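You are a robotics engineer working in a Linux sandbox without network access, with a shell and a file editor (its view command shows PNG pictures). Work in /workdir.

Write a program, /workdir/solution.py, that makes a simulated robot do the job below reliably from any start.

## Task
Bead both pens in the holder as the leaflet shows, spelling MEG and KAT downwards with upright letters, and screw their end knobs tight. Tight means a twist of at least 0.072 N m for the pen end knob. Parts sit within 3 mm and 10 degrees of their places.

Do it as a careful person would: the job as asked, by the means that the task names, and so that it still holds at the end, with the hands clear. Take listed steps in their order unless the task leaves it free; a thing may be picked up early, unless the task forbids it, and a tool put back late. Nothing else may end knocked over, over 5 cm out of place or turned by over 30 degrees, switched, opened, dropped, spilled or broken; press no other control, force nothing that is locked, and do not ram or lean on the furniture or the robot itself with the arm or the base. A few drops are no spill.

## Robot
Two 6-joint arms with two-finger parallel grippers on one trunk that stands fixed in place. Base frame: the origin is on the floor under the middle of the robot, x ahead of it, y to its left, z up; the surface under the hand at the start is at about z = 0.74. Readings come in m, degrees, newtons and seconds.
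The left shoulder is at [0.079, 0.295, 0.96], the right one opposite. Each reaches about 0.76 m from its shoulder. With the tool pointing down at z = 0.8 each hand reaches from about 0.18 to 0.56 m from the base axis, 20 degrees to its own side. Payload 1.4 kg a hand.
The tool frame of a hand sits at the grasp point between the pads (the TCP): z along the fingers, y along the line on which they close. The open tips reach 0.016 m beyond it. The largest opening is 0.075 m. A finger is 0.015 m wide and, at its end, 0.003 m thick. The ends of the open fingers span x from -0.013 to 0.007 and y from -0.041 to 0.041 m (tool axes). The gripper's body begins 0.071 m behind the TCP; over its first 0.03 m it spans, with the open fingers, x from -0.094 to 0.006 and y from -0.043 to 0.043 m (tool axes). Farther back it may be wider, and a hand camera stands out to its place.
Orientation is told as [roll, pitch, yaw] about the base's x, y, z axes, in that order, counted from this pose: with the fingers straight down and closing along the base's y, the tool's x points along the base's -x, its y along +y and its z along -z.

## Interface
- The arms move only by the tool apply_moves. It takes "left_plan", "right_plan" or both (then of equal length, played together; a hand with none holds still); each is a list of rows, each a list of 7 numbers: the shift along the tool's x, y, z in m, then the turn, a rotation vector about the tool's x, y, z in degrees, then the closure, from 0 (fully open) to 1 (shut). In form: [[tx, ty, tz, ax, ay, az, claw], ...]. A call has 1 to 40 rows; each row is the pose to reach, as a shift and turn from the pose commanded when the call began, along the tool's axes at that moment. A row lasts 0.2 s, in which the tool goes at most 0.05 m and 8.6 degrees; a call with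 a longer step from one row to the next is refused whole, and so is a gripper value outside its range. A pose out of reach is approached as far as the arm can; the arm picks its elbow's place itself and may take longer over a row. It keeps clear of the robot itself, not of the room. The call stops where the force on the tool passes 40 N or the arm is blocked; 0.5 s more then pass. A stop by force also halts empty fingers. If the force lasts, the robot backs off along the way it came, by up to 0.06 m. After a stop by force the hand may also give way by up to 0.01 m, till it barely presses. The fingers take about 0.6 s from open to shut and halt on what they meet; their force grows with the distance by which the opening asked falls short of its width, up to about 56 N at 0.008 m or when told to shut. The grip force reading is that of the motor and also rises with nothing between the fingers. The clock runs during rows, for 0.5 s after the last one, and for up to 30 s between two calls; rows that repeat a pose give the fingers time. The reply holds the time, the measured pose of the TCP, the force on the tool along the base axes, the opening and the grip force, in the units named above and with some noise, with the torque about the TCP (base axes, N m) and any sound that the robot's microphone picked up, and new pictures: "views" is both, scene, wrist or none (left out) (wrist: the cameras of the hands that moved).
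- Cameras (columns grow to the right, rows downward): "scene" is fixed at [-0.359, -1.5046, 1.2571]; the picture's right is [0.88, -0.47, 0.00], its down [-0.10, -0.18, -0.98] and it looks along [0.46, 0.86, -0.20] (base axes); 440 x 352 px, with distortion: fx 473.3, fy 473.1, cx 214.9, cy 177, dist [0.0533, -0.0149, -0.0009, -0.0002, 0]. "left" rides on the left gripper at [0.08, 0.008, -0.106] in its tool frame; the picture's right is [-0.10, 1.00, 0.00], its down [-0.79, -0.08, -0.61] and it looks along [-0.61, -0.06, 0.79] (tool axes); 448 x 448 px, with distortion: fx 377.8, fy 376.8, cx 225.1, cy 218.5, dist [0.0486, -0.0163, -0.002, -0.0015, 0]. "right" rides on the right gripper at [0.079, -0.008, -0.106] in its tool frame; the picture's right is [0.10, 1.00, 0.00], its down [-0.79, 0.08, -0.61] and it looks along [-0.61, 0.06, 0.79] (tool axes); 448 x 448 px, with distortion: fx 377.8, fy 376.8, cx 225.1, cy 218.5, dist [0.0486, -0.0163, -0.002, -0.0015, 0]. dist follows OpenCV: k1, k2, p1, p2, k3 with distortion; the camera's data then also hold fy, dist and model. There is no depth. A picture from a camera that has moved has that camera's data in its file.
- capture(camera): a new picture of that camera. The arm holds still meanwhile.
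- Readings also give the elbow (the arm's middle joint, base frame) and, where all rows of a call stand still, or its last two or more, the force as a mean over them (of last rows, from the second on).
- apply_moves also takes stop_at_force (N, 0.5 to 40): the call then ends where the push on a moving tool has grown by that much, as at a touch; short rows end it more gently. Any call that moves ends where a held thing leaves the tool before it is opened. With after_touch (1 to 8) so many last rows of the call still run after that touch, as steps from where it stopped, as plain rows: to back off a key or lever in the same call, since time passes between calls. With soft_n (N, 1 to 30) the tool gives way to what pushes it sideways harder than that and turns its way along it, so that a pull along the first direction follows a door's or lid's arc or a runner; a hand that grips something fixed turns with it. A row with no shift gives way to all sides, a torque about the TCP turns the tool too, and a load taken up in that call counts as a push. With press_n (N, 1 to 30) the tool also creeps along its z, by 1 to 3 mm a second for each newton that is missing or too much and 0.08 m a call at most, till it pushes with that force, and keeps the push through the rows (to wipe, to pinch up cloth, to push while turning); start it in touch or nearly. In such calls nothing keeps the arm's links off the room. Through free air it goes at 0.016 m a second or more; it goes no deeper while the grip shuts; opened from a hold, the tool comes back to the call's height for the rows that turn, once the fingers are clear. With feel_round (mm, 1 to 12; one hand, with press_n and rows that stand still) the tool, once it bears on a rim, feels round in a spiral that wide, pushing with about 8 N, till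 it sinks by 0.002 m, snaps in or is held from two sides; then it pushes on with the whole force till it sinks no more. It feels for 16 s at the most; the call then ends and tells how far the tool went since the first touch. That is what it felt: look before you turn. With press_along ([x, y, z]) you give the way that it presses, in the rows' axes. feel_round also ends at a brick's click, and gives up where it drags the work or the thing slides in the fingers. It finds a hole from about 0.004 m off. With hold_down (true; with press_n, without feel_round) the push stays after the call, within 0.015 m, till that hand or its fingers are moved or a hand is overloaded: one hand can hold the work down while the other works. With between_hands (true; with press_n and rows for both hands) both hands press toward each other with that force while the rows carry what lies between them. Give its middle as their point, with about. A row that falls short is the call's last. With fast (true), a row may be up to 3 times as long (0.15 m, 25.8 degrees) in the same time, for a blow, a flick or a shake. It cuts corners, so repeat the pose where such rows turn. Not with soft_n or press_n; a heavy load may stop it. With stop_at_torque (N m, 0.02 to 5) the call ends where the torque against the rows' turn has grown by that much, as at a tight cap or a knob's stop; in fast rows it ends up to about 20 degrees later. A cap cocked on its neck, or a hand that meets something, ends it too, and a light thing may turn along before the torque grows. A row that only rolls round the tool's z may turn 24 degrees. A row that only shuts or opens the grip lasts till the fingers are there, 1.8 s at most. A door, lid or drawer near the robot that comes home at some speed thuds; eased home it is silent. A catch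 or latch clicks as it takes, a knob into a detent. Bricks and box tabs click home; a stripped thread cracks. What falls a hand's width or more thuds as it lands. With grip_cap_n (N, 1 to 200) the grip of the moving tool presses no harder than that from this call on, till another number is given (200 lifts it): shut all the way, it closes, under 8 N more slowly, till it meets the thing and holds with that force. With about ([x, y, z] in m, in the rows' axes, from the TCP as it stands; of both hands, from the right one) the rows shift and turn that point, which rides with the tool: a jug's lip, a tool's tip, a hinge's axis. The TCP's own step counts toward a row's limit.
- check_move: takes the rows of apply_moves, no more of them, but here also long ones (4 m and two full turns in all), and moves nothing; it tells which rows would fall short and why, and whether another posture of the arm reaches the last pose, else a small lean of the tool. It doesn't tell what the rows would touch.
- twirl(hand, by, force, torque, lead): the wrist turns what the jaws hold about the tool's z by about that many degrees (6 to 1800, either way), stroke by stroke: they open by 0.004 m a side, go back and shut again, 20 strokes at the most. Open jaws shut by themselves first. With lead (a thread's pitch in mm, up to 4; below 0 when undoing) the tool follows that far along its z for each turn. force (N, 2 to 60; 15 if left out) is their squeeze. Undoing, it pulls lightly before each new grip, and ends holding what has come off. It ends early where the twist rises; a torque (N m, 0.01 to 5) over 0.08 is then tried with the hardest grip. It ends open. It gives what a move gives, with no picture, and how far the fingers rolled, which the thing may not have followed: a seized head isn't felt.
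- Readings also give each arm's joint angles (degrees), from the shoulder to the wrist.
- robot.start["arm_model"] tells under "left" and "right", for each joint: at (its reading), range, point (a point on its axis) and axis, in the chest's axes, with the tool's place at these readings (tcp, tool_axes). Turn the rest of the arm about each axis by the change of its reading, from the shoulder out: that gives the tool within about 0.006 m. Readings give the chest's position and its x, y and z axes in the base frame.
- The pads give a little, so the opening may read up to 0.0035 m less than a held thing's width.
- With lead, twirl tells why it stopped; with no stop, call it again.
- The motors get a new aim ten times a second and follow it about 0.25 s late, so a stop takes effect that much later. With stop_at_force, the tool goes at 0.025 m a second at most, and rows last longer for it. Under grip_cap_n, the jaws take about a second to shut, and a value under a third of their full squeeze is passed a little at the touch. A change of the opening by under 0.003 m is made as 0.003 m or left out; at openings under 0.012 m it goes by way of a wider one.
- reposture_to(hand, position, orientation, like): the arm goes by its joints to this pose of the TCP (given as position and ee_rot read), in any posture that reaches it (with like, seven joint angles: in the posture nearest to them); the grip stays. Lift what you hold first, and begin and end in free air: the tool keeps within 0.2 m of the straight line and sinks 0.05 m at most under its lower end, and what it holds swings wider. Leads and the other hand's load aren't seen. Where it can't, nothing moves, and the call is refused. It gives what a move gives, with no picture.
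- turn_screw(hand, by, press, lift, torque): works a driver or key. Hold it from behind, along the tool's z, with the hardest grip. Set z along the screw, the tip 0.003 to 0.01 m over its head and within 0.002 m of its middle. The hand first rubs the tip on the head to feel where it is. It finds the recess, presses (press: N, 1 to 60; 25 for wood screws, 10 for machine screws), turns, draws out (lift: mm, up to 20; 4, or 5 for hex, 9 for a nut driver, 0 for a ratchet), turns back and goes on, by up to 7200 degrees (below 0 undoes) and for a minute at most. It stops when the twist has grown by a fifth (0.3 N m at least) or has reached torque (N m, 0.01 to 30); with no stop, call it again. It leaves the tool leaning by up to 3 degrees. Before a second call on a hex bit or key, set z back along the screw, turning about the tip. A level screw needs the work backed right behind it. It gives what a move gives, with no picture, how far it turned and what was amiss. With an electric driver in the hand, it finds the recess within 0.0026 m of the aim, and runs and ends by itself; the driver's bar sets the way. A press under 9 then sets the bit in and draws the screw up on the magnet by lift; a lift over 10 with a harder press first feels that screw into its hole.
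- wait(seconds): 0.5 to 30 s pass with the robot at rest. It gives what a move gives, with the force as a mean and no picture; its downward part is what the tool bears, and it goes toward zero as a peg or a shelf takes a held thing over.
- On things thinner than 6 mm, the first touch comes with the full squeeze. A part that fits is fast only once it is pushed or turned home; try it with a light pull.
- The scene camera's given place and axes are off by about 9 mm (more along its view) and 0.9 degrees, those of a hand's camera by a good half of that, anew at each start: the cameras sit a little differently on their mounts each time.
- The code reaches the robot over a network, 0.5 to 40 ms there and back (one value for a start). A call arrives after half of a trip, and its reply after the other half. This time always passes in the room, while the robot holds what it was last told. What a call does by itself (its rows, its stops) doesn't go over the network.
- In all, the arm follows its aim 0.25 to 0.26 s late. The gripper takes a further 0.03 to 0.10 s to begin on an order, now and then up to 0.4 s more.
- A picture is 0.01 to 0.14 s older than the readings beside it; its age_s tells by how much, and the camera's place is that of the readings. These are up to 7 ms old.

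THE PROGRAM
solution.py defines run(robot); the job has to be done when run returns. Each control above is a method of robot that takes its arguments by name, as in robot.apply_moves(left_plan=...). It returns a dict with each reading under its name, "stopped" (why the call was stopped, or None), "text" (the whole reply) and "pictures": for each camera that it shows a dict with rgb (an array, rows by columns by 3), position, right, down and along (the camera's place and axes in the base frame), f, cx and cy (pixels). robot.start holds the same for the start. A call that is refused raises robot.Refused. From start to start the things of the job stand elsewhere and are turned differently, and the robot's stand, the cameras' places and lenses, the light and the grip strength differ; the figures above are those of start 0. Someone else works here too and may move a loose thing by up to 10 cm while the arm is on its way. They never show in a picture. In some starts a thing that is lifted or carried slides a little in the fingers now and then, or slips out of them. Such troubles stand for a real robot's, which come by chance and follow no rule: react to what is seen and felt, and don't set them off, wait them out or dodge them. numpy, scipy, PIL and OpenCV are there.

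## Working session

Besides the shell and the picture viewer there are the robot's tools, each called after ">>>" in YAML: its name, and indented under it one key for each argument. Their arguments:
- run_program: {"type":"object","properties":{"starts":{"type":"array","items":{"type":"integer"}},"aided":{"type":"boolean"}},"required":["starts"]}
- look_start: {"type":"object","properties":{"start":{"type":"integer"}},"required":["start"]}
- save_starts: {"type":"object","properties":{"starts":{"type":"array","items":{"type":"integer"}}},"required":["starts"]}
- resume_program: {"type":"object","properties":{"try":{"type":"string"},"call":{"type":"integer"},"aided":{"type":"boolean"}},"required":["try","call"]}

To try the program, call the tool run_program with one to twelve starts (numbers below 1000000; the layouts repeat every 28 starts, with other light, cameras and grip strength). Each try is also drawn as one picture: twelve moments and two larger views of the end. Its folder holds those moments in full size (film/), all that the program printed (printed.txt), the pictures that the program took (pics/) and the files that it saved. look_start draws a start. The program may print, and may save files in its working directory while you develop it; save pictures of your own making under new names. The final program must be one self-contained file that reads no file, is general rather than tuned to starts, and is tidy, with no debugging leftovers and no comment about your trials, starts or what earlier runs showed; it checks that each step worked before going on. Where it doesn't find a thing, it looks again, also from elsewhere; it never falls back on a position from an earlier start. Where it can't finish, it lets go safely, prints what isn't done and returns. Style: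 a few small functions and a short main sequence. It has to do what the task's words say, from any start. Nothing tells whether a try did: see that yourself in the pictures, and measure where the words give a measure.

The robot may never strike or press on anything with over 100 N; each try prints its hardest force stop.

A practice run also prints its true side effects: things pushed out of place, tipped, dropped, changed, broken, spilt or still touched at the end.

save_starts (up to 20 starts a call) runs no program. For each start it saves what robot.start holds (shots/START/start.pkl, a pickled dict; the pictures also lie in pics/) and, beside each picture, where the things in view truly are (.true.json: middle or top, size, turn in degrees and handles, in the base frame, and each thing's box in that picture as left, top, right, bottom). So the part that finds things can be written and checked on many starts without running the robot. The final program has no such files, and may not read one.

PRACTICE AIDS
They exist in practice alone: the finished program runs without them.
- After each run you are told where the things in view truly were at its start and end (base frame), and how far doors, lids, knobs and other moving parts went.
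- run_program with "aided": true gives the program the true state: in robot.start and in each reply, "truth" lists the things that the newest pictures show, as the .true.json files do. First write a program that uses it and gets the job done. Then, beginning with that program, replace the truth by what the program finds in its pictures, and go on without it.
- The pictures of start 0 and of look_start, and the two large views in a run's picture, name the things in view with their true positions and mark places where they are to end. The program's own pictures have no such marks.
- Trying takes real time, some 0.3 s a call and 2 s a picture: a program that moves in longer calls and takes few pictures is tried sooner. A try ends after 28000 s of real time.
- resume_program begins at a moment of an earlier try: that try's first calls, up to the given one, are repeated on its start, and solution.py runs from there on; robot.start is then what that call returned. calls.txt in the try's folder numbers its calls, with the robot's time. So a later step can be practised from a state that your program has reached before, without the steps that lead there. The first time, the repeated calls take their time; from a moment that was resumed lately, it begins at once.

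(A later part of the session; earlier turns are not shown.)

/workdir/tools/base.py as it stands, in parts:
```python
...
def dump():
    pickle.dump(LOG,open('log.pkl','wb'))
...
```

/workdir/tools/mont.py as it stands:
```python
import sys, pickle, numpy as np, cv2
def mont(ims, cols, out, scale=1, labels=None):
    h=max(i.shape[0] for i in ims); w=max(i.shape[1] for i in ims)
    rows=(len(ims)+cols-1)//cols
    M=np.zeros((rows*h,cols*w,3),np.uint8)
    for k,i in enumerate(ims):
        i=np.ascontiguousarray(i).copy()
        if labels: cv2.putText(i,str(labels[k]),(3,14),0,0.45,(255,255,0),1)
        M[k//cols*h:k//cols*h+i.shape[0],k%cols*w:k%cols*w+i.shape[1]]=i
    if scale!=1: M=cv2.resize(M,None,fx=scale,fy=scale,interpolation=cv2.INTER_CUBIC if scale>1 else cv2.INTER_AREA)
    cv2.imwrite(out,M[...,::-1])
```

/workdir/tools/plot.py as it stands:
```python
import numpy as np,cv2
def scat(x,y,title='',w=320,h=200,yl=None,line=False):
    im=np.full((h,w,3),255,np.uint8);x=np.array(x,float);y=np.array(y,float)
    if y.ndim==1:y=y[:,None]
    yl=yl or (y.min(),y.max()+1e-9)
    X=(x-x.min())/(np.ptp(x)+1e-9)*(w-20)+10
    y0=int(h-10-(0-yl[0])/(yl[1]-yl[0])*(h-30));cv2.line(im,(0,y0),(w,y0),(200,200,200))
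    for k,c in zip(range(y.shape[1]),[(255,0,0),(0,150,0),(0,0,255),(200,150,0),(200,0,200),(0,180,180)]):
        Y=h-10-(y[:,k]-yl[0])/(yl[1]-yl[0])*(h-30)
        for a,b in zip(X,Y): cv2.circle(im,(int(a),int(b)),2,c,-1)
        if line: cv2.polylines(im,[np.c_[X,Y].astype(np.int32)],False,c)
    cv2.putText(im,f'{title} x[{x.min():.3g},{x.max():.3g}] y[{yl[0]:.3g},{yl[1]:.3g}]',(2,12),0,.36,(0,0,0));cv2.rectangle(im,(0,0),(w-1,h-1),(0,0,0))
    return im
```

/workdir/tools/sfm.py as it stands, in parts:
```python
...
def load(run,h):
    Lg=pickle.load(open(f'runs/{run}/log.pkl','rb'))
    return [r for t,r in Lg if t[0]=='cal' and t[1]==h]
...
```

```bash
cd /workdir; mkdir -p parts; cat > parts/00_head.py <<'E'
"""Beads the two name pens as the leaflet shows and screws their end knobs tight.

Lengths are in metres and angles in radians. A pose is a 4 x 4 matrix in the base frame.
"""
from dataclasses import dataclass, field

import cv2
import numpy as np
from scipy.optimize import least_squares
from scipy.spatial.transform import Rotation

MM, DEG = 1e-3, np.pi / 180
X, Y, Z = np.eye(3)
TABLE = 0.74


class Trouble(Exception):
    """A step that could not be done."""


E
cat > parts/10_geom.py <<'E'
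# ---------------------------------------------------------------- geometry

def turn(axis, angle):
    return Rotation.from_rotvec(np.multiply.outer(angle, axis)).as_matrix()


def pose(place=(0, 0, 0), axes=np.eye(3)):
    result = np.zeros(np.broadcast_shapes(np.shape(place)[:-1], np.shape(axes)[:-2]) + (4, 4))
    result[..., :3, :3], result[..., :3, 3], result[..., 3, 3] = axes, place, 1
    return result


def carry(frame, points):
    """Points given in a frame (or in each of many frames), in the frame's parent."""
    return points @ np.swapaxes(frame[..., :3, :3], -1, -2) + frame[..., None, :3, 3]


def inverse(frame):
    return np.linalg.inv(frame)


def rotation_vector(axes):
    return Rotation.from_matrix(axes).as_rotvec()


def unit(vectors):
    return vectors / np.linalg.norm(vectors, axis=-1, keepdims=True)


def wrap(angle, period=2 * np.pi):
    return (angle + period / 2) % period - period / 2


DOWN = np.diag([-1.0, 1.0, -1.0])


def aim(heading, tilt, roll=0.0):
    """Tool axes with the fingers tilted from straight down towards a heading."""
    return turn(Z, heading) @ turn(Y, -np.asarray(tilt)) @ turn(Z, roll) @ DOWN


E
cat > parts/20_kin.py <<'E'
# ---------------------------------------------------------------- the arms

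SHOULDER, UPPER_ARM, FOREARM, WRIST = 0.02 * X, 0.264 * Z, 0.245 * X + 0.06 * Z, -0.074 * Z
HAND = np.array([-0.044, 0, -0.1663])
JOINT_AXES = (Z, Y, Y, Y, X, Z)
JOINT_RANGE = np.array([[-140, -86, -75, -176.5, -85, -115], [140, 116, 83, -3.5, 85, 115]]) * DEG


def links(base, joints):
    """The frames of the six joints and of the tool, for one posture or many."""
    offsets = (base, SHOULDER, UPPER_ARM, FOREARM, WRIST, 0 * Z)
    frames = [np.eye(4)]
    for offset, axis, angle in zip(offsets, JOINT_AXES, np.moveaxis(joints, -1, 0)):
        frames.append(frames[-1] @ pose(offset, turn(axis, angle)))
    return frames[1:] + [frames[-1] @ pose(HAND, DOWN)]


def posture(base, tool):
    """The joint angles, elbow up, for one tool pose or many; NaN where it is too far."""
    axes = tool[..., :3, :3] @ DOWN
    wrist = tool[..., :3, 3] - axes @ HAND - base
    swing = np.arctan2(wrist[..., 1], wrist[..., 0])
    pitch, side, roll = Rotation.from_matrix(turn(Z, -swing) @ axes).as_euler("YXZ").T
    out = np.hypot(wrist[..., 0], wrist[..., 1]) - SHOULDER[0] - WRIST[2] * np.sin(pitch)
    up = wrist[..., 2] - WRIST[2] * np.cos(pitch)
    upper, fore = UPPER_ARM[2], np.linalg.norm(FOREARM)
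    cosine = (out ** 2 + up ** 2 - upper ** 2 - fore ** 2) / (2 * upper * fore)
    bend = np.arccos(np.where(cosine <= 1, cosine, np.nan))
    shoulder = np.arctan2(out, up) - np.arctan2(fore * np.sin(bend), upper + fore * np.cos(bend))
    elbow = bend - np.arctan2(FOREARM[0], FOREARM[2])
    return np.stack([swing, shoulder, elbow, pitch - shoulder - elbow, side, roll], -1)


E
cat > tools/dev.py <<'E'


# ================= development wrapper (not part of the final program)
import pickle as _pk, time as _tm, os as _os, traceback as _tb, builtins as _bi
np.set_printoptions(precision=4, suppress=True, linewidth=220)
class _Rec:
    def __init__(s, robot):
        s._r = robot; s.start = robot.start; s.Refused = robot.Refused; s.log = [('start', {}, robot.start)]; s.notes = []
    def __getattr__(s, name):
        def call(*a, **k):
            r = getattr(s._r, name)(*a, **k)
            s.log.append((name, k, r))
            return r
        return call
_REC = None
def note(*a):
    _REC.notes.append(f'[{len(_REC.log)-1 + _BASE}] ' + ' '.join(str(x) for x in a))
def checkpoint(obj):
    _pk.dump(obj, open(f'ck_{len(_REC.log)-1 + _BASE:04d}.pkl', 'wb'))
_BASE = 0
_run = run
def run(robot):
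    global _REC
    _REC = _Rec(robot); t0 = _tm.time()
    try:
        globals().get('experiment', _run)(_REC)
    except Exception:
        note(_tb.format_exc()); _bi.print(_tb.format_exc()[-500:])
    finally:
        for n, k, r in _REC.log:
            for p in r.get('pictures', {}).values():
                if not isinstance(p['rgb'], bytes): p['rgb'] = cv2.imencode('.png', p['rgb'])[1].tobytes()
        _pk.dump(_REC.log, open('log.pkl', 'wb'))
        open('notes.txt', 'w').write('\n'.join(_REC.notes) + '\n')
        _bi.print('real', round(_tm.time() - t0), 's; pictures', sum(len(r.get('pictures', {})) for n, k, r in _REC.log))
E
cat > tools/lib.py <<'E'
import sys,pickle,glob,json,os,numpy as np,cv2
sys.path.insert(0,'/workdir/tools')
from mont import mont
from plot import scat
np.set_printoptions(precision=4,suppress=True,linewidth=220)
def loadlog(run):
    L=pickle.load(open(f'/workdir/runs/{run}/log.pkl','rb'))
    for n,k,r in L:
        for p in r.get('pictures',{}).values():
            if isinstance(p['rgb'],bytes): p['rgb']=cv2.imdecode(np.frombuffer(p['rgb'],np.uint8),1)
    return L
def source():
    return ''.join(open(f).read() for f in sorted(glob.glob('/workdir/parts/*.py')))
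def use(g):
    open('/workdir/tmp/src.py','w').write(source())
    exec(compile(source(),'/workdir/tmp/src.py','exec'),g)
    g.setdefault('note',lambda *a:None); g.setdefault('checkpoint',lambda *a:None)
def flip(im): return np.ascontiguousarray(im[::-1,::-1])
E
cat > tools/t4.py <<'E'
from lib import *
use(globals())
Lg=pickle.load(open('runs/006_start2/log.pkl','rb'))
for t,r in Lg[::20]:
    h=t[1];s=1 if h=='left' else -1
    a=(np.delete(r[h+'_joint angles'],2)-[0,0,90,90,90,0])*[-s,1,1,1,s,s]*DEG
    T=links(np.array([.06,.3*s,.96]),a)[-1]
    print(T[:3,3]-r[h+'_position'],(posture(np.array([.06,.3*s,.96]),T)-a)/DEG,a/DEG)
for s in (1,-1):
  B=np.array([.06,.3*s,.96])
  for p,hd,tl,ro in SURVEY if 0 else [((.25,.05,.99),0,0,0),((.24,.33,.99),10,0,0),((.42,.36,.955),0,0,0),((.18,.45,1.0),35,0,0),((.45,.33,.96),-60,10,0),((.40,.12,.955),-10,0,0),((.36,-.02,.96),30,12,0),((.55,.12,.96),-15,32,0),((.33,.15,.98),-20,42,0),((.5,.1,.96),0,22,-25),((.52,.25,.955),-25,15,0)]:
    q=posture(B,pose(np.array(p)*[1,s,1],aim(s*hd*DEG,tl*DEG,s*ro*DEG)));print(q/DEG,((q>JOINT_RANGE[0])&(q<JOINT_RANGE[1])).all())
E
python3 tools/t4.py
```

```text
[ 0.0003 -0.0004 -0.0001] [ 0. -0.  0.  0.  0.  0.] [ 11.3  25.4  19.5 -79.6  -0.1  11. ]
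[-0.     -0.0004 -0.0005] [ 0. -0.  0. -0.  0. -0.] [ 19.6  38.8 -10.1 -62.6  -4.7  -4.8]
[-0.0001 -0.0001 -0.0004] [ 0. -0. -0.  0.  0. -0.] [ 26.9  23.4   4.  -54.7 -12.8 -23.6]
[0.0004 0.0002 0.0001] [ 0. -0.  0. -0. -0. -0.] [-24.2 -10.8  19.6 -27.2   7.9  23. ]
[-0.      0.     -0.0001] [-0.  0.  0. -0.  0.  0.] [-34.5  41.4 -29.2 -30.7  15.1  42.6]
[ 0.0001 -0.0003 -0.    ] [ 0. -0.  0. -0.  0. -0.] [-47.1  30.    5.7 -73.2  15.9  21.3]
[0.0003 0.0004 0.0002] [ 0. -0.  0. -0. -0. -0.] [-27.   16.6   9.  -53.   13.1  23.7]
[-46.8934  15.5315  -5.394  -10.1375   0.      46.8934] True
[  9.5668  -9.9354  21.3652 -11.4298   0.       0.4332] True
[  8.4475  31.0989 -19.4381 -11.6608   0.      -8.4475] True
[ 48.3161  -8.0322  17.4981  -9.466    0.     -13.3161] True
[  2.5201  26.9287 -15.3935 -16.1867  -8.862  -62.1594] True
[-26.0817  36.0901 -27.3246  -8.7655   0.      16.0817] True
[-45.776   39.5441 -35.3989  -7.1349  11.6269  75.4715] True
[-20.7272  37.5092 -27.7884 -41.5921   3.0313   4.8615] True
[-32.1154 -19.641   37.9654 -59.6835   8.0732   9.0637] True
[-27.7958  41.5194 -37.147  -24.0397  10.0604   1.0476] True
[ -6.1818  41.5653 -37.211  -18.5859  -4.789  -18.22  ] True
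[ 46.8934  15.5315  -5.394  -10.1375   0.     -46.8934] True
[ -9.5668  -9.9354  21.3652 -11.4298   0.      -0.4332] True
[ -8.4475  31.0989 -19.4381 -11.6608   0.       8.4475] True
[-48.3161  -8.0322  17.4981  -9.466    0.      13.3161] True
[ -2.5201  26.9287 -15.3935 -16.1867   8.862   62.1594] True
[ 26.0817  36.0901 -27.3246  -8.7655   0.     -16.0817] True
[ 45.776   39.5441 -35.3989  -7.1349 -11.6269 -75.4715] True
[ 20.7272  37.5092 -27.7884 -41.5921  -3.0313  -4.8615] True
[ 32.1154 -19.641   37.9654 -59.6835  -8.0732  -9.0637] True
[ 27.7958  41.5194 -37.147  -24.0397 -10.0604  -1.0476] True
[  6.1818  41.5653 -37.211  -18.5859   4.789   18.22  ] True
```

```bash
cd /workdir; cat > parts/25_arm.py <<'E'
OPENING = 75 * MM
ROW_SHIFT, ROW_TURN = 40 * MM, 7.5 * DEG


class Arm:
    """One arm: its last readings, its calibration and its moves, all in true poses."""

    def __init__(self, robot, name):
        self.robot, self.name, self.reading = robot, name, robot.start
        self.side = 1 if name == "left" else -1
        self.base = np.array(robot.start["chest position"]) + [0.06, 0.3 * self.side, 0]
        self.offsets, self.sag, self.mount = np.zeros(6), np.zeros(6), np.eye(4)
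        self.claw = 0.0

    def read(self, what):
        return self.reading[f"{self.name}_{what}"]

    @property
    def motors(self):
        angles = np.delete(self.read("joint angles"), 2) - [0, 0, 90, 90, 90, 0]
        return angles * [-self.side, 1, 1, 1, self.side, self.side] * DEG

    @property
    def told(self):
        """The tool's pose as the motors tell it."""
        axes = Rotation.from_euler("xyz", self.read("ee_rot"), degrees=True).as_matrix()
        return pose(self.read("position"), axes @ DOWN)

    @property
    def tool(self):
        return self.correction(self.motors) @ self.told

    def bend(self, joints):
        """How far the joints truly lie from their readings: offsets, and sag under the hand's weight."""
        frames = links(self.base, joints)
        levers = [np.cross(frame[..., :3, :3] @ axis, frames[-1][..., :3, 3] - frame[..., :3, 3])[..., 2]
                  for frame, axis in zip(frames, JOINT_AXES)]
        return self.offsets - self.sag * np.stack(levers, -1)

    def correction(self, motors, play=0.0):
        true = links(self.base, motors + self.bend(motors) + play)[-1]
        return true @ inverse(links(self.base, motors)[-1])

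    def motors_for(self, tools):
        joints = np.nan_to_num(posture(self.base, tools), nan=np.pi)
        return joints - self.bend(joints)

    def reaches(self, tools):
        motors = self.motors_for(tools)
        return ((motors > JOINT_RANGE[0]) & (motors < JOINT_RANGE[1])).all(-1)

    def play(self, steps, claws=None, **options):
        """Plays rows, given as poses seen from the tool; returns why they were stopped, or None."""
        claws = [self.claw] * len(steps) if claws is None else claws
        rows = np.c_[steps[:, :3, 3], rotation_vector(steps[:, :3, :3]) / DEG, claws]
        self.reading = self.robot.apply_moves(**{f"{self.name}_plan": rows.tolist()}, **options)
        self.claw = float(claws[-1])
        return self.reading["stopped"]

    def follow(self, motors, **options):
        """Goes through postures that lie close together, in as few rows as the limits allow."""
        tools = links(self.base, motors)[-1]
        tools = np.concatenate([self.told[None], tools])
        steps = inverse(tools[:-1]) @ tools[1:]
        effort = np.maximum(np.linalg.norm(steps[:, :3, 3], axis=1) / ROW_SHIFT,
                            np.linalg.norm(rotation_vector(steps[:, :3, :3]), axis=1) / ROW_TURN)
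        total = np.r_[0, np.cumsum(effort)]
        picks = np.searchsorted(total, np.linspace(0, total[-1], int(total[-1] / 0.9) + 2)[1:] - 1e-9)
        for part in np.array_split(picks, len(picks) // 40 + 1):
            stopped = self.play(inverse(self.told) @ tools[part], **options)
            if stopped:
                return stopped

    def glide(self, tool, **options):
        """Goes to a pose by the joints."""
        return self.follow(np.linspace(self.motors, self.motors_for(tool), 200), **options)

    def open_to(self, width, rows=1, **options):
        return self.play(np.tile(np.eye(4), (rows, 1, 1)), [1 - width / OPENING] * rows, **options)

    def look(self):
        self.reading = self.robot.capture(camera=self.name)
        return Shot(self, self.reading["pictures"][self.name])


E
cat > parts/30_shot.py <<'E'
# ---------------------------------------------------------------- pictures

class Shot:
    """A picture of a hand camera, with the arm's state when it was taken."""

    def __init__(self, arm, picture):
        self.arm, self.motors, self.told, self.width = arm, arm.motors, arm.told, arm.read("grip_width")
        self.rgb = np.asarray(picture["rgb"], np.uint8)
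        self.lens = np.array([[picture["f"], 0, picture["cx"]], [0, picture["fy"], picture["cy"]], [0, 0, 1]])
        self.distortion = np.asarray(picture["dist"], float)
        axes = np.c_[picture["right"], picture["down"], picture["along"]]
        self.told_camera = pose(picture["position"], Rotation.from_matrix(axes).as_matrix())
        self.place()

    def place(self, play=0.0):
        correction = self.arm.correction(self.motors, play)
        self.tool, self.camera = correction @ self.told, correction @ self.told_camera @ self.arm.mount
        self.eye = self.camera[:3, 3]

    def pixels(self, points):
        seen = (points - self.eye) @ self.camera[:3, :3]
        x, y = np.moveaxis(np.clip(seen[..., :2] / np.maximum(seen[..., 2:], MM), -1.2, 1.2), -1, 0)
        k1, k2, p1, p2, _ = self.distortion
        r2 = x * x + y * y
        radial = 1 + k1 * r2 + k2 * r2 * r2
        bent = [x * radial + 2 * p1 * x * y + p2 * (r2 + 2 * x * x), y * radial + 2 * p2 * x * y + p1 * (r2 + 2 * y * y)]
        return np.stack(bent, -1) * np.diag(self.lens)[:2] + self.lens[:2, 2]

    def sights(self, pixels):
        """The directions of pixels in the camera's frame."""
        flat = cv2.undistortPoints(np.reshape(pixels, (-1, 1, 2)).astype(float), self.lens, self.distortion)[:, 0]
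        return unit(np.c_[flat, np.ones(len(flat))])

    def on_level(self, pixels, height):
        rays = self.sights(pixels) @ self.camera[:3, :3].T
        return self.eye + rays * (height - self.eye[2]) / np.minimum(rays[:, 2:], -1e-3)


E
cat > parts/90_main.py <<'E'
def run(robot):
    pass
E
cat > tools/build.sh <<'E'
#!/bin/bash
# build.sh [experiment file]: development build
cd /workdir; cat parts/*.py tools/dev.py $1 > solution.py; python3 -m py_compile solution.py
E
chmod +x tools/build.sh
cat > tools/e_survey.py <<'E'
SURVEY=[((.18,.45,1.0),35,0,0),((.24,.33,.99),10,0,0),((.42,.36,.955),0,0,0),((.45,.33,.96),-60,10,0),((.52,.25,.955),-25,15,0),((.55,.12,.96),-15,32,0),((.5,.1,.96),0,22,-25),((.36,-.02,.96),30,12,0),((.40,.12,.955),-10,0,0),((.33,.15,.98),-20,42,0),((.25,.05,.99),0,0,0)]
def park(a): a.glide(pose((.16,.42*a.side,1.04),aim(30*DEG*a.side,10*DEG)))
def experiment(robot):
    arms=[Arm(robot,'left'),Arm(robot,'right')]
    park(arms[1])
    for a in arms:
        a.claw=.9;s=a.side
        for p,hd,tl,ro in SURVEY:
            st=a.glide(pose(np.array(p)*[1,s,1],aim(s*hd*DEG,tl*DEG,s*ro*DEG)));a.look()
            if st: print(st)
        park(a)
E
cat tools/e_survey.py > tools/e_grip.py; cat >> tools/e_grip.py <<'E'
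_e=experiment
def experiment(robot):
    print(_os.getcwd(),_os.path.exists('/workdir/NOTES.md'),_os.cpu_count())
    _e(robot)
    L,R=arms=[Arm(robot,'left'),Arm(robot,'right')]
    for a in arms:
        a.reading=robot.log[-1][2]
    for a in arms:
        a.glide(pose((.3,.3*a.side,1.05),aim(0,60*DEG)))
        for w in [0.075,0.05,.025,.0075]:
            a.open_to(w);a.look()
    R.glide(pose((.3,-.2,1.04),aim(60*DEG,30*DEG)));R.open_to(.075)
    R.glide(pose((.3,-.1,1.09),aim(85*DEG,52*DEG)))
    for hd,ws in [(0,[.075,.0075]),(-90,[.075,.025,.0075])]:
        L.glide(pose((.31,.15 if hd==0 else .2,.97),aim(hd*DEG,0)))
        for w in ws:
            L.open_to(w);R.look()
E
tools/build.sh tools/e_grip.py
```

```text
(no output)
```

>>> run_program:
  starts: [1]
  aided: true

```text
start 1: the program ran to its end; ended at 4 s after 3 calls; force stops 0; side effects: none; picture: runs/008_start1/film.png
truly, at the start (base frame, m): pink pen middle [0.527, 0.211, 0.823], turned -92.0 degrees; white round bead middle [0.559, -0.065, 0.755], turned 59.0 degrees; green letter bead middle [0.645, -0.15, 0.747], turned -4.0 degrees; yellow letter bead middle [0.505, -0.159, 0.755], turned 164.0 degrees; red letter bead middle [0.565, 0.095, 0.747], turned 101.0 degrees; white round bead middle [0.537, -0.255, 0.747], turned -73.0 degrees; teal pen middle [0.458, 0.216, 0.823], turned -92.0 degrees; black round bead middle [0.602, 0.16, 0.747], turned -121.0 degrees; blue letter bead middle [0.384, -0.142, 0.747], turned 98.0 degrees; purple letter bead middle [0.613, 0.066, 0.747], turned -39.0 degrees; orange letter bead middle [0.36, -0.238, 0.747], turned -76.0 degrees; black round bead middle [0.629, -0.002, 0.747], turned -19.0 degrees; pen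 end knob middle [0.462, -0.075, 0.756], turned 13.0 degrees; pen end knob middle [0.466, -0.255, 0.747], turned 14.0 degrees; pen rack middle [0.492, 0.212, 0.76], turned -92.0 degrees; brown leather cuff middle [0.53, -0.412, 0.759], turned 0.0 degrees
truly, at the end (base frame, m): pink pen middle [0.527, 0.211, 0.823], turned -92.0 degrees; white round bead middle [0.559, -0.065, 0.755], turned 59.0 degrees; green letter bead middle [0.645, -0.15, 0.747], turned -4.0 degrees; yellow letter bead middle [0.505, -0.159, 0.755], turned 164.0 degrees; red letter bead middle [0.565, 0.095, 0.747], turned 101.0 degrees; white round bead middle [0.537, -0.255, 0.747], turned -73.0 degrees; teal pen middle [0.458, 0.216, 0.823], turned -92.0 degrees; black round bead middle [0.602, 0.16, 0.747], turned -121.0 degrees; blue letter bead middle [0.384, -0.142, 0.747], turned 98.0 degrees; purple letter bead middle [0.613, 0.066, 0.747], turned -39.0 degrees; orange letter bead middle [0.36, -0.238, 0.747], turned -76.0 degrees; black round bead middle [0.629, -0.002, 0.747], turned -19.0 degrees; pen end knob middle [0.462, -0.075, 0.756], turned 13.0 degrees; pen end knob middle [0.466, -0.255, 0.747], turned 14.0 degrees; pen rack middle [0.492, 0.212, 0.76], turned -92.0 degrees
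/workdir/runs/008_start1 True 2
    self.arm, self.motors, self.told, self.width = arm, arm.motors, arm.told, arm.read("grip_width")
                                                        ^^^^^^^^^^
  File "solution.py", line 114, in motors
    angles = np.delete(self.read("joint angles"), 2) - [0, 0, 90, 90, 90, 0]
                       ~~~~~~~~~^^^^^^^^^^^^^^^^
  File "solution.py", line 110, in read
    return self.reading[f"{self.name}_{what}"]
           ~~~~~~~~~~~~^^^^^^^^^^^^^^^^^^^^^^^
KeyError: 'left_joint angles'

real 5 s; pictures 4
```

```bash
cd /workdir; cat > tools/t5.py <<'E'
from lib import *
L=loadlog('008_start1')
print(L[-1][2].keys(),L[-1][2]['text'],L[-2][2]['t'])
print({k:v for k,v in L[-1][2]['pictures']['left'].items() if k!='rgb'})
E
python3 tools/t5.py; cat runs/008_start1/calls.txt
```

```text
dict_keys(['stopped', 'text', 'taken', 'truth', 'pictures']) taken 4.2
{'position': array([0.167 , 0.3831, 1.1104]), 'right': array([-0.3593,  0.9332,  0.0089]), 'down': array([0.7388, 0.2786, 0.6136]), 'along': array([ 0.5702,  0.2269, -0.7895]), 'f': 377.8, 'cx': 225.1, 'cy': 218.5, 'fy': 376.8, 'dist': array([ 0.0486, -0.0163, -0.002 , -0.0015,  0.    ]), 'model': 'radial', 'age_s': 0.111}
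1 1.5 s apply_moves
2 4.2 s apply_moves
3 4.2 s capture
```

```bash
cd /workdir; python3 - <<'E'
s=open('parts/25_arm.py').read()
s=s.replace('''        self.reading = self.robot.capture(camera=self.name)
''','''        self.play(np.eye(4)[None], views="wrist")
''')
open('parts/25_arm.py','w').write(s)
E
tools/build.sh tools/e_grip.py
```

```text
(no output)
```

>>> run_program:
  starts: [1]
  aided: true

```text
start 1: the program ran to its end; ended at 103 s after 80 calls; force stops 0; side effects: none; picture: runs/009_start1/film.png
truly, at the start (base frame, m): pink pen middle [0.527, 0.211, 0.823], turned -92.0 degrees; white round bead middle [0.559, -0.065, 0.755], turned 59.0 degrees; green letter bead middle [0.645, -0.15, 0.747], turned -4.0 degrees; yellow letter bead middle [0.505, -0.159, 0.755], turned 164.0 degrees; red letter bead middle [0.565, 0.095, 0.747], turned 101.0 degrees; white round bead middle [0.537, -0.255, 0.747], turned -73.0 degrees; teal pen middle [0.458, 0.216, 0.823], turned -92.0 degrees; black round bead middle [0.602, 0.16, 0.747], turned -121.0 degrees; blue letter bead middle [0.384, -0.142, 0.747], turned 98.0 degrees; purple letter bead middle [0.613, 0.066, 0.747], turned -39.0 degrees; orange letter bead middle [0.36, -0.238, 0.747], turned -76.0 degrees; black round bead middle [0.629, -0.002, 0.747], turned -19.0 degrees; pen end knob middle [0.462, -0.075, 0.756], turned 13.0 degrees; pen end knob middle [0.466, -0.255, 0.747], turned 14.0 degrees; pen rack middle [0.492, 0.212, 0.76], turned -92.0 degrees; brown leather cuff middle [0.53, -0.412, 0.759], turned 0.0 degrees
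truly, at the end (base frame, m): pink pen middle [0.527, 0.211, 0.823], turned -92.0 degrees; white round bead middle [0.559, -0.065, 0.755], turned 59.0 degrees; green letter bead middle [0.645, -0.15, 0.747], turned -4.0 degrees; yellow letter bead middle [0.505, -0.159, 0.755], turned 164.0 degrees; red letter bead middle [0.565, 0.095, 0.747], turned 101.0 degrees; white round bead middle [0.537, -0.255, 0.747], turned -73.0 degrees; teal pen middle [0.458, 0.216, 0.823], turned -92.0 degrees; black round bead middle [0.602, 0.16, 0.747], turned -121.0 degrees; purple letter bead middle [0.613, 0.066, 0.747], turned -39.0 degrees; black round bead middle [0.629, -0.002, 0.747], turned -19.0 degrees; pen end knob middle [0.462, -0.075, 0.756], turned 13.0 degrees; pen end knob middle [0.466, -0.255, 0.747], turned 14.0 degrees; pen rack middle [0.492, 0.212, 0.76], turned -92.0 degrees; teal round bead middle [0.503, -0.121, 0.755], turned 93.0 degrees; bead peg board middle [0.523, -0.139, 0.746], turned -87.0 degrees; pink letter bead middle [0.581, -0.155, 0.755], turned -87.0 degrees
/workdir/runs/009_start1 True 2
stopped in row 11 (left hand): the arm was blocked; the commanded pose is now the measured one
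real 136 s; pictures 38
```

```bash
cd /workdir; cat > tools/t5.py <<'E'
from lib import *
L=loadlog('009_start1')
ims=[flip(p['rgb']) for n,k,r in L[1:] for c,p in r.get('pictures',{}).items()]
mont(ims[:22],6,'tmp/a.png',labels=range(40),scale=.72)
mont([ims[i] for i in (22,25,30,31,32,33,34,29)],4,'tmp/b.png',labels=range(40))
E
python3 tools/t5.py
```

```text
(no output)
```

View /workdir/tmp/a.png

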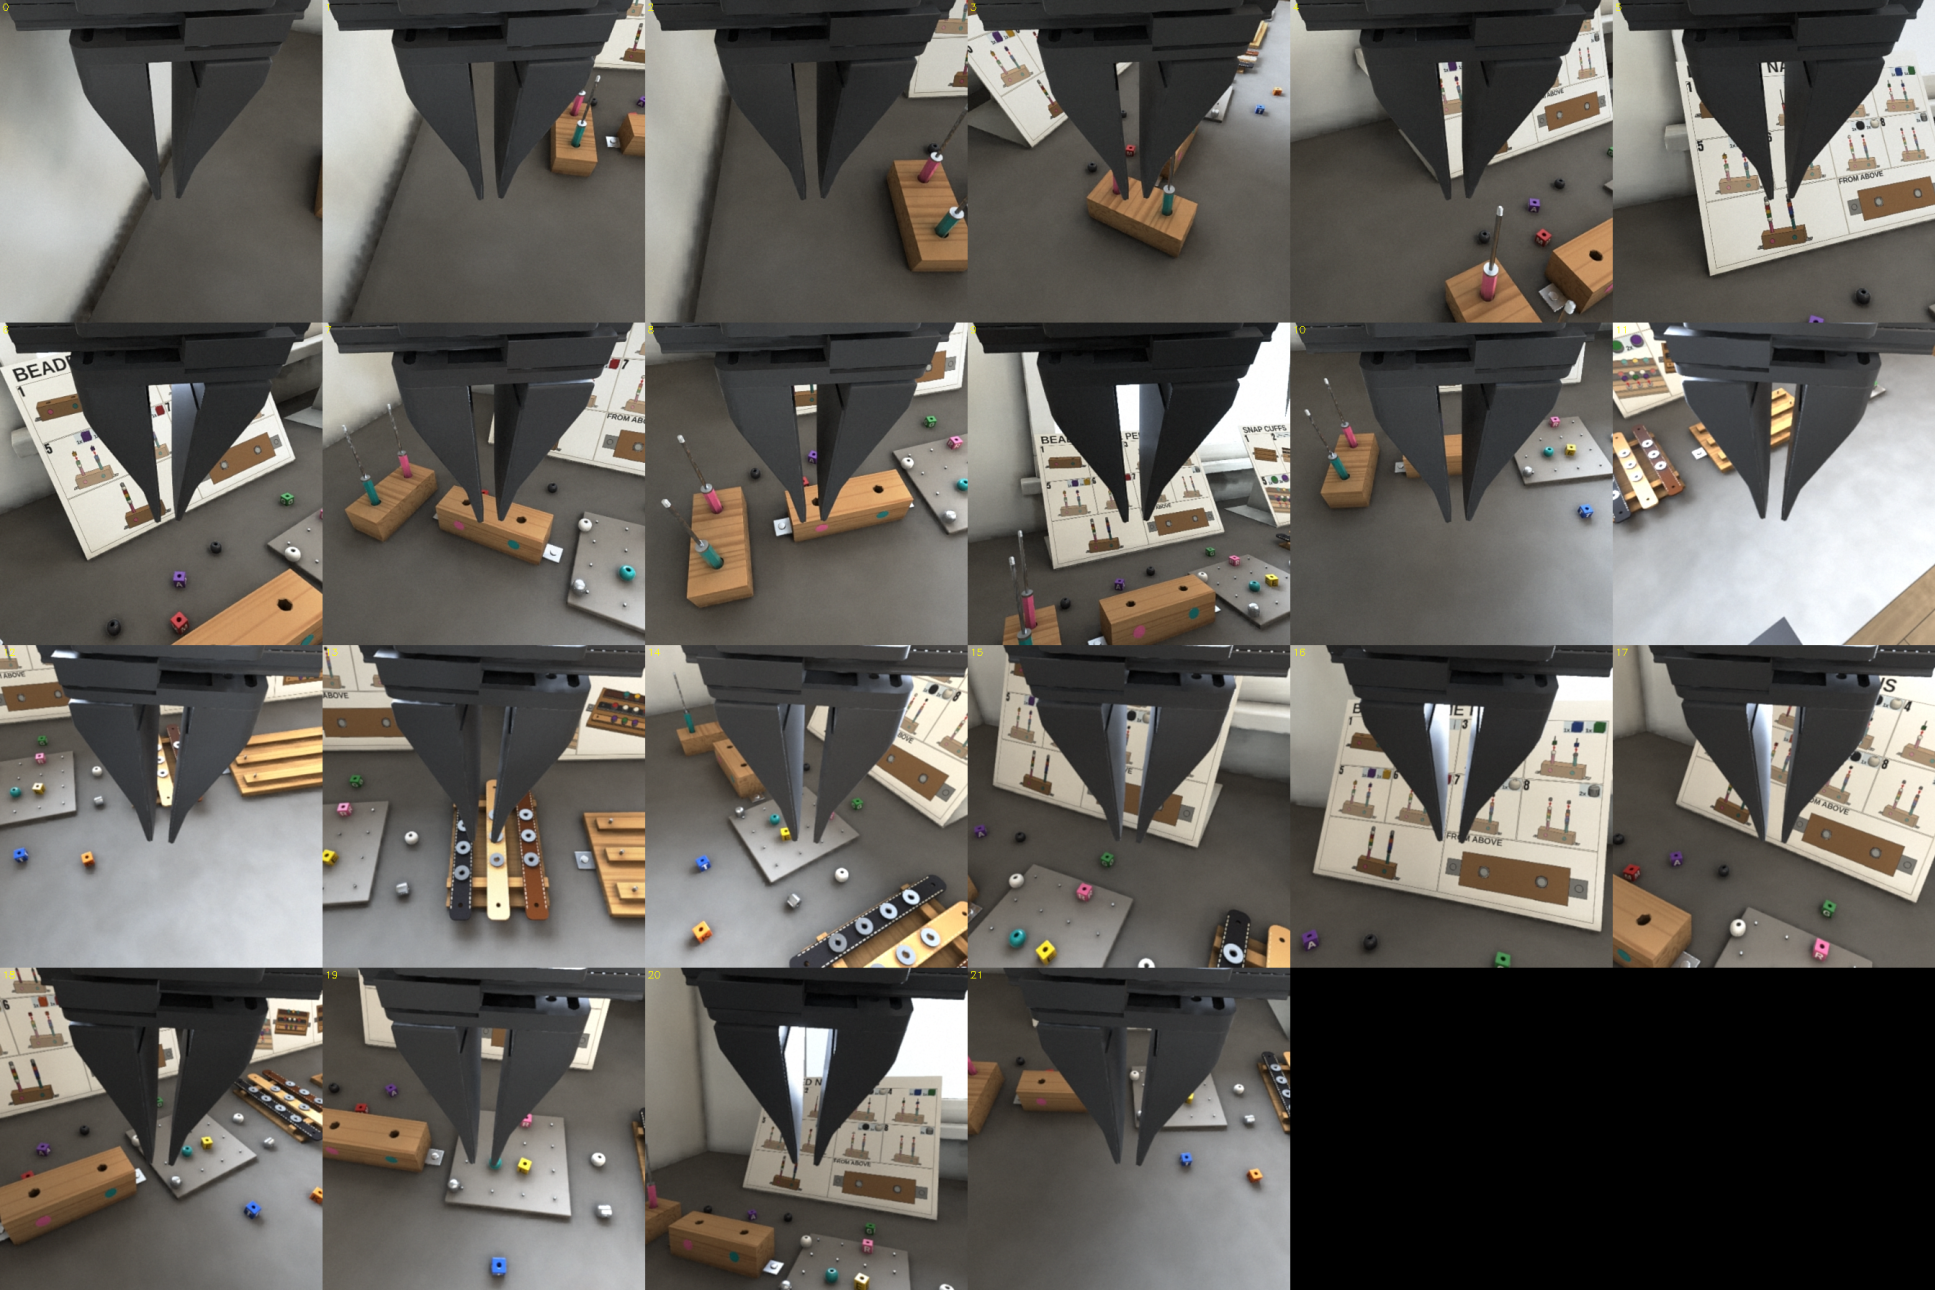

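View /workdir/tmp/b.png

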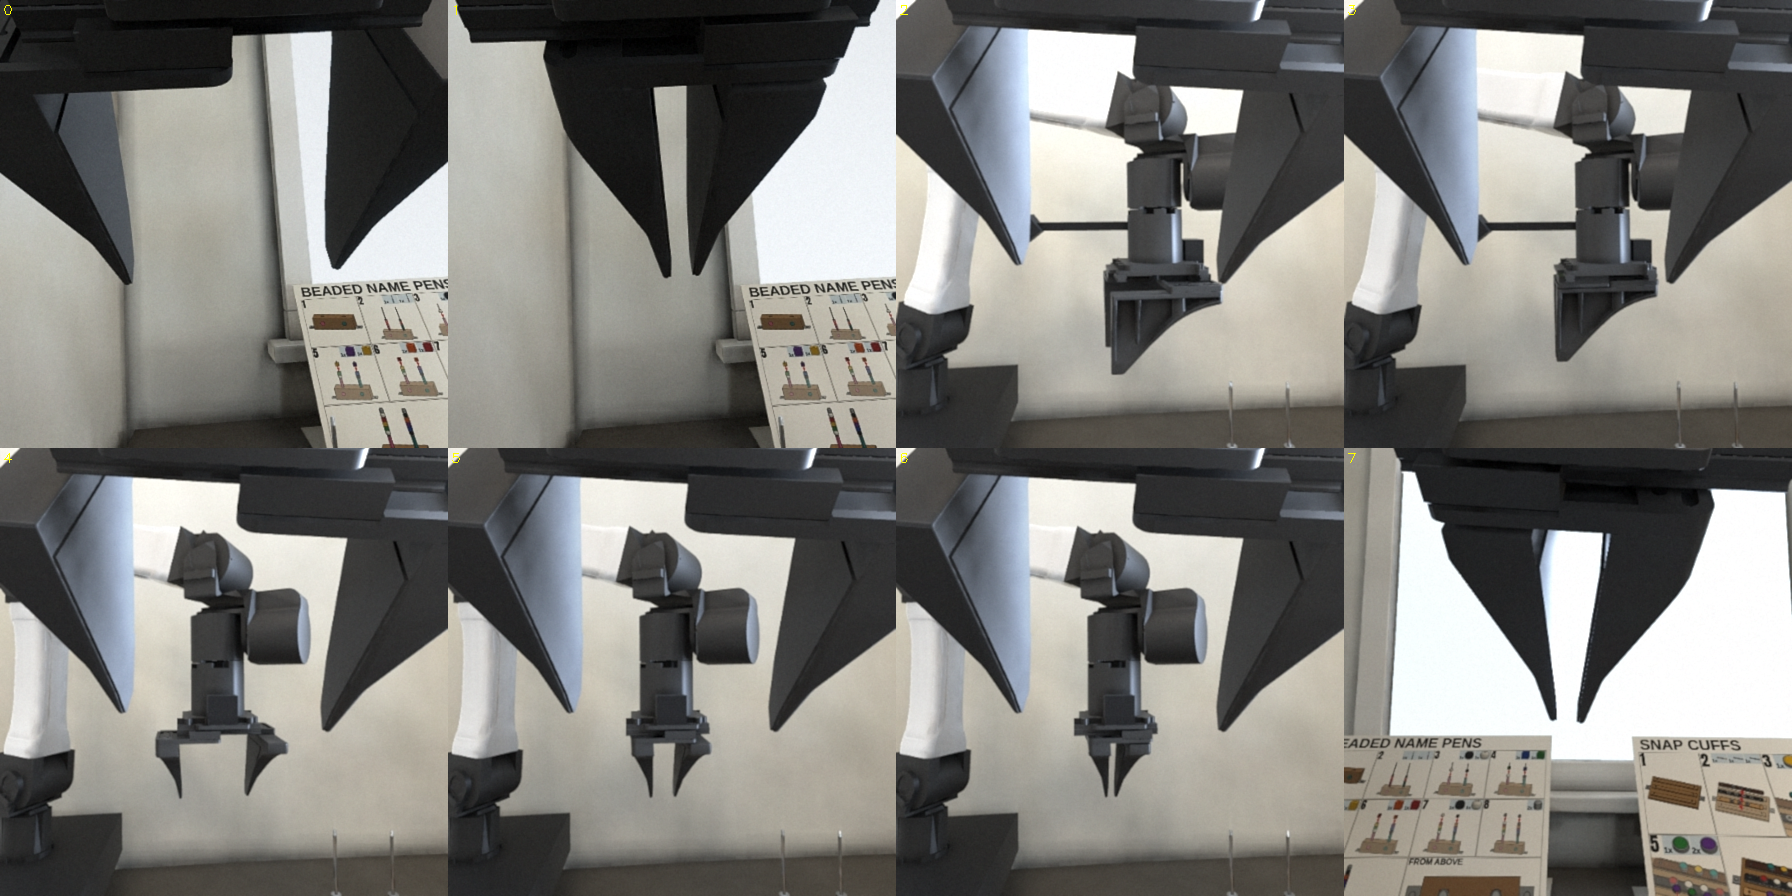

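```bash
cd /workdir
cat > tools/t5.py <<'E'
from lib import *
use(globals())
L=loadlog('009_start1')
for i,(n,k,r) in enumerate(L):
    if r['stopped']: print(i,r['text'][:330])
class R: start=L[0][2]
a=Arm(R,'left')
S=[]
for n,k,r in L[1:]:
    if 'left' in r.get('pictures',{}): a.reading=r;S.append(Shot(a,r['pictures']['left']))
f=lambda x,y:(447-x/.72,447-y/.72)
print(S[1].on_level([f(360-322,300),f(420-322,130)],.74),S[2].on_level([f(690-645,300),f(715-645,140)],.74))
E
python3 tools/t5.py
```

```text
2 t: 4.2
left_position: [0.2406, 0.4117, 1.0042]
left_ee_rot: [0.5, -0.1, 26.6]
left_force: [-0.2, -2.9, -1.0]
left_moment: [0.02, -0.04, 0.02]
left_grip_width: 0.0077
left_grasp_force: 0.1
left_joint angles: [-30.5, -3.4, 0.0, 102.4, 80.9, 90.5, -3.9]
left_elbow: [0.0641, 0.302, 1.2241]
right_position: [0.1599, -0.4204, 1.0409]
r
24 t: 33.6
left_position: [0.1705, 0.4077, 1.0402]
left_ee_rot: [-0.5, -8.2, 28.1]
left_force: [-2.2, -4.0, 0.4]
left_moment: [-0.11, 0.09, -0.01]
left_grip_width: 0.0077
left_grasp_force: 0.1
left_joint angles: [-42.9, -21.3, 0.0, 106.9, 86.6, 87.4, -14.7]
left_elbow: [0.004, 0.248, 1.206]
right_position: [0.1597, -0.4204, 1.0409]
[[0.2232 0.4744 0.74  ]
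 [0.5079 0.4668 0.74  ]] [[0.4197 0.4848 0.74  ]
 [0.6538 0.4849 0.74  ]]
```

```bash
cd /workdir; cat > tools/e_survey.py <<'E'
SURVEY=[((.22,.26,1.0),35,0,0),((.38,.26,.965),10,0,0),((.45,.28,.96),-55,10,0),((.52,.2,.955),-25,12,0),((.56,.1,.96),-15,32,0),((.48,.06,.96),0,20,-25),((.36,-.02,.96),30,12,0),((.41,.12,.955),-10,0,0),((.33,.15,.98),-20,42,0),((.25,.05,.99),0,0,0)]
def park(a): a.glide(pose((.2,.3*a.side,1.06),aim(0,15*DEG)))
def experiment(robot):
    arms=[Arm(robot,'left'),Arm(robot,'right')]
    park(arms[1])
    for a in arms:
        a.claw=.9;s=a.side
        for p,hd,tl,ro in SURVEY:
            st=a.glide(pose(np.array(p)*[1,s,1],aim(s*hd*DEG,tl*DEG,s*ro*DEG)));a.look()
            if st: print(st)
        park(a)
E
tools/build.sh tools/e_survey.py
```

```text
(no output)
```

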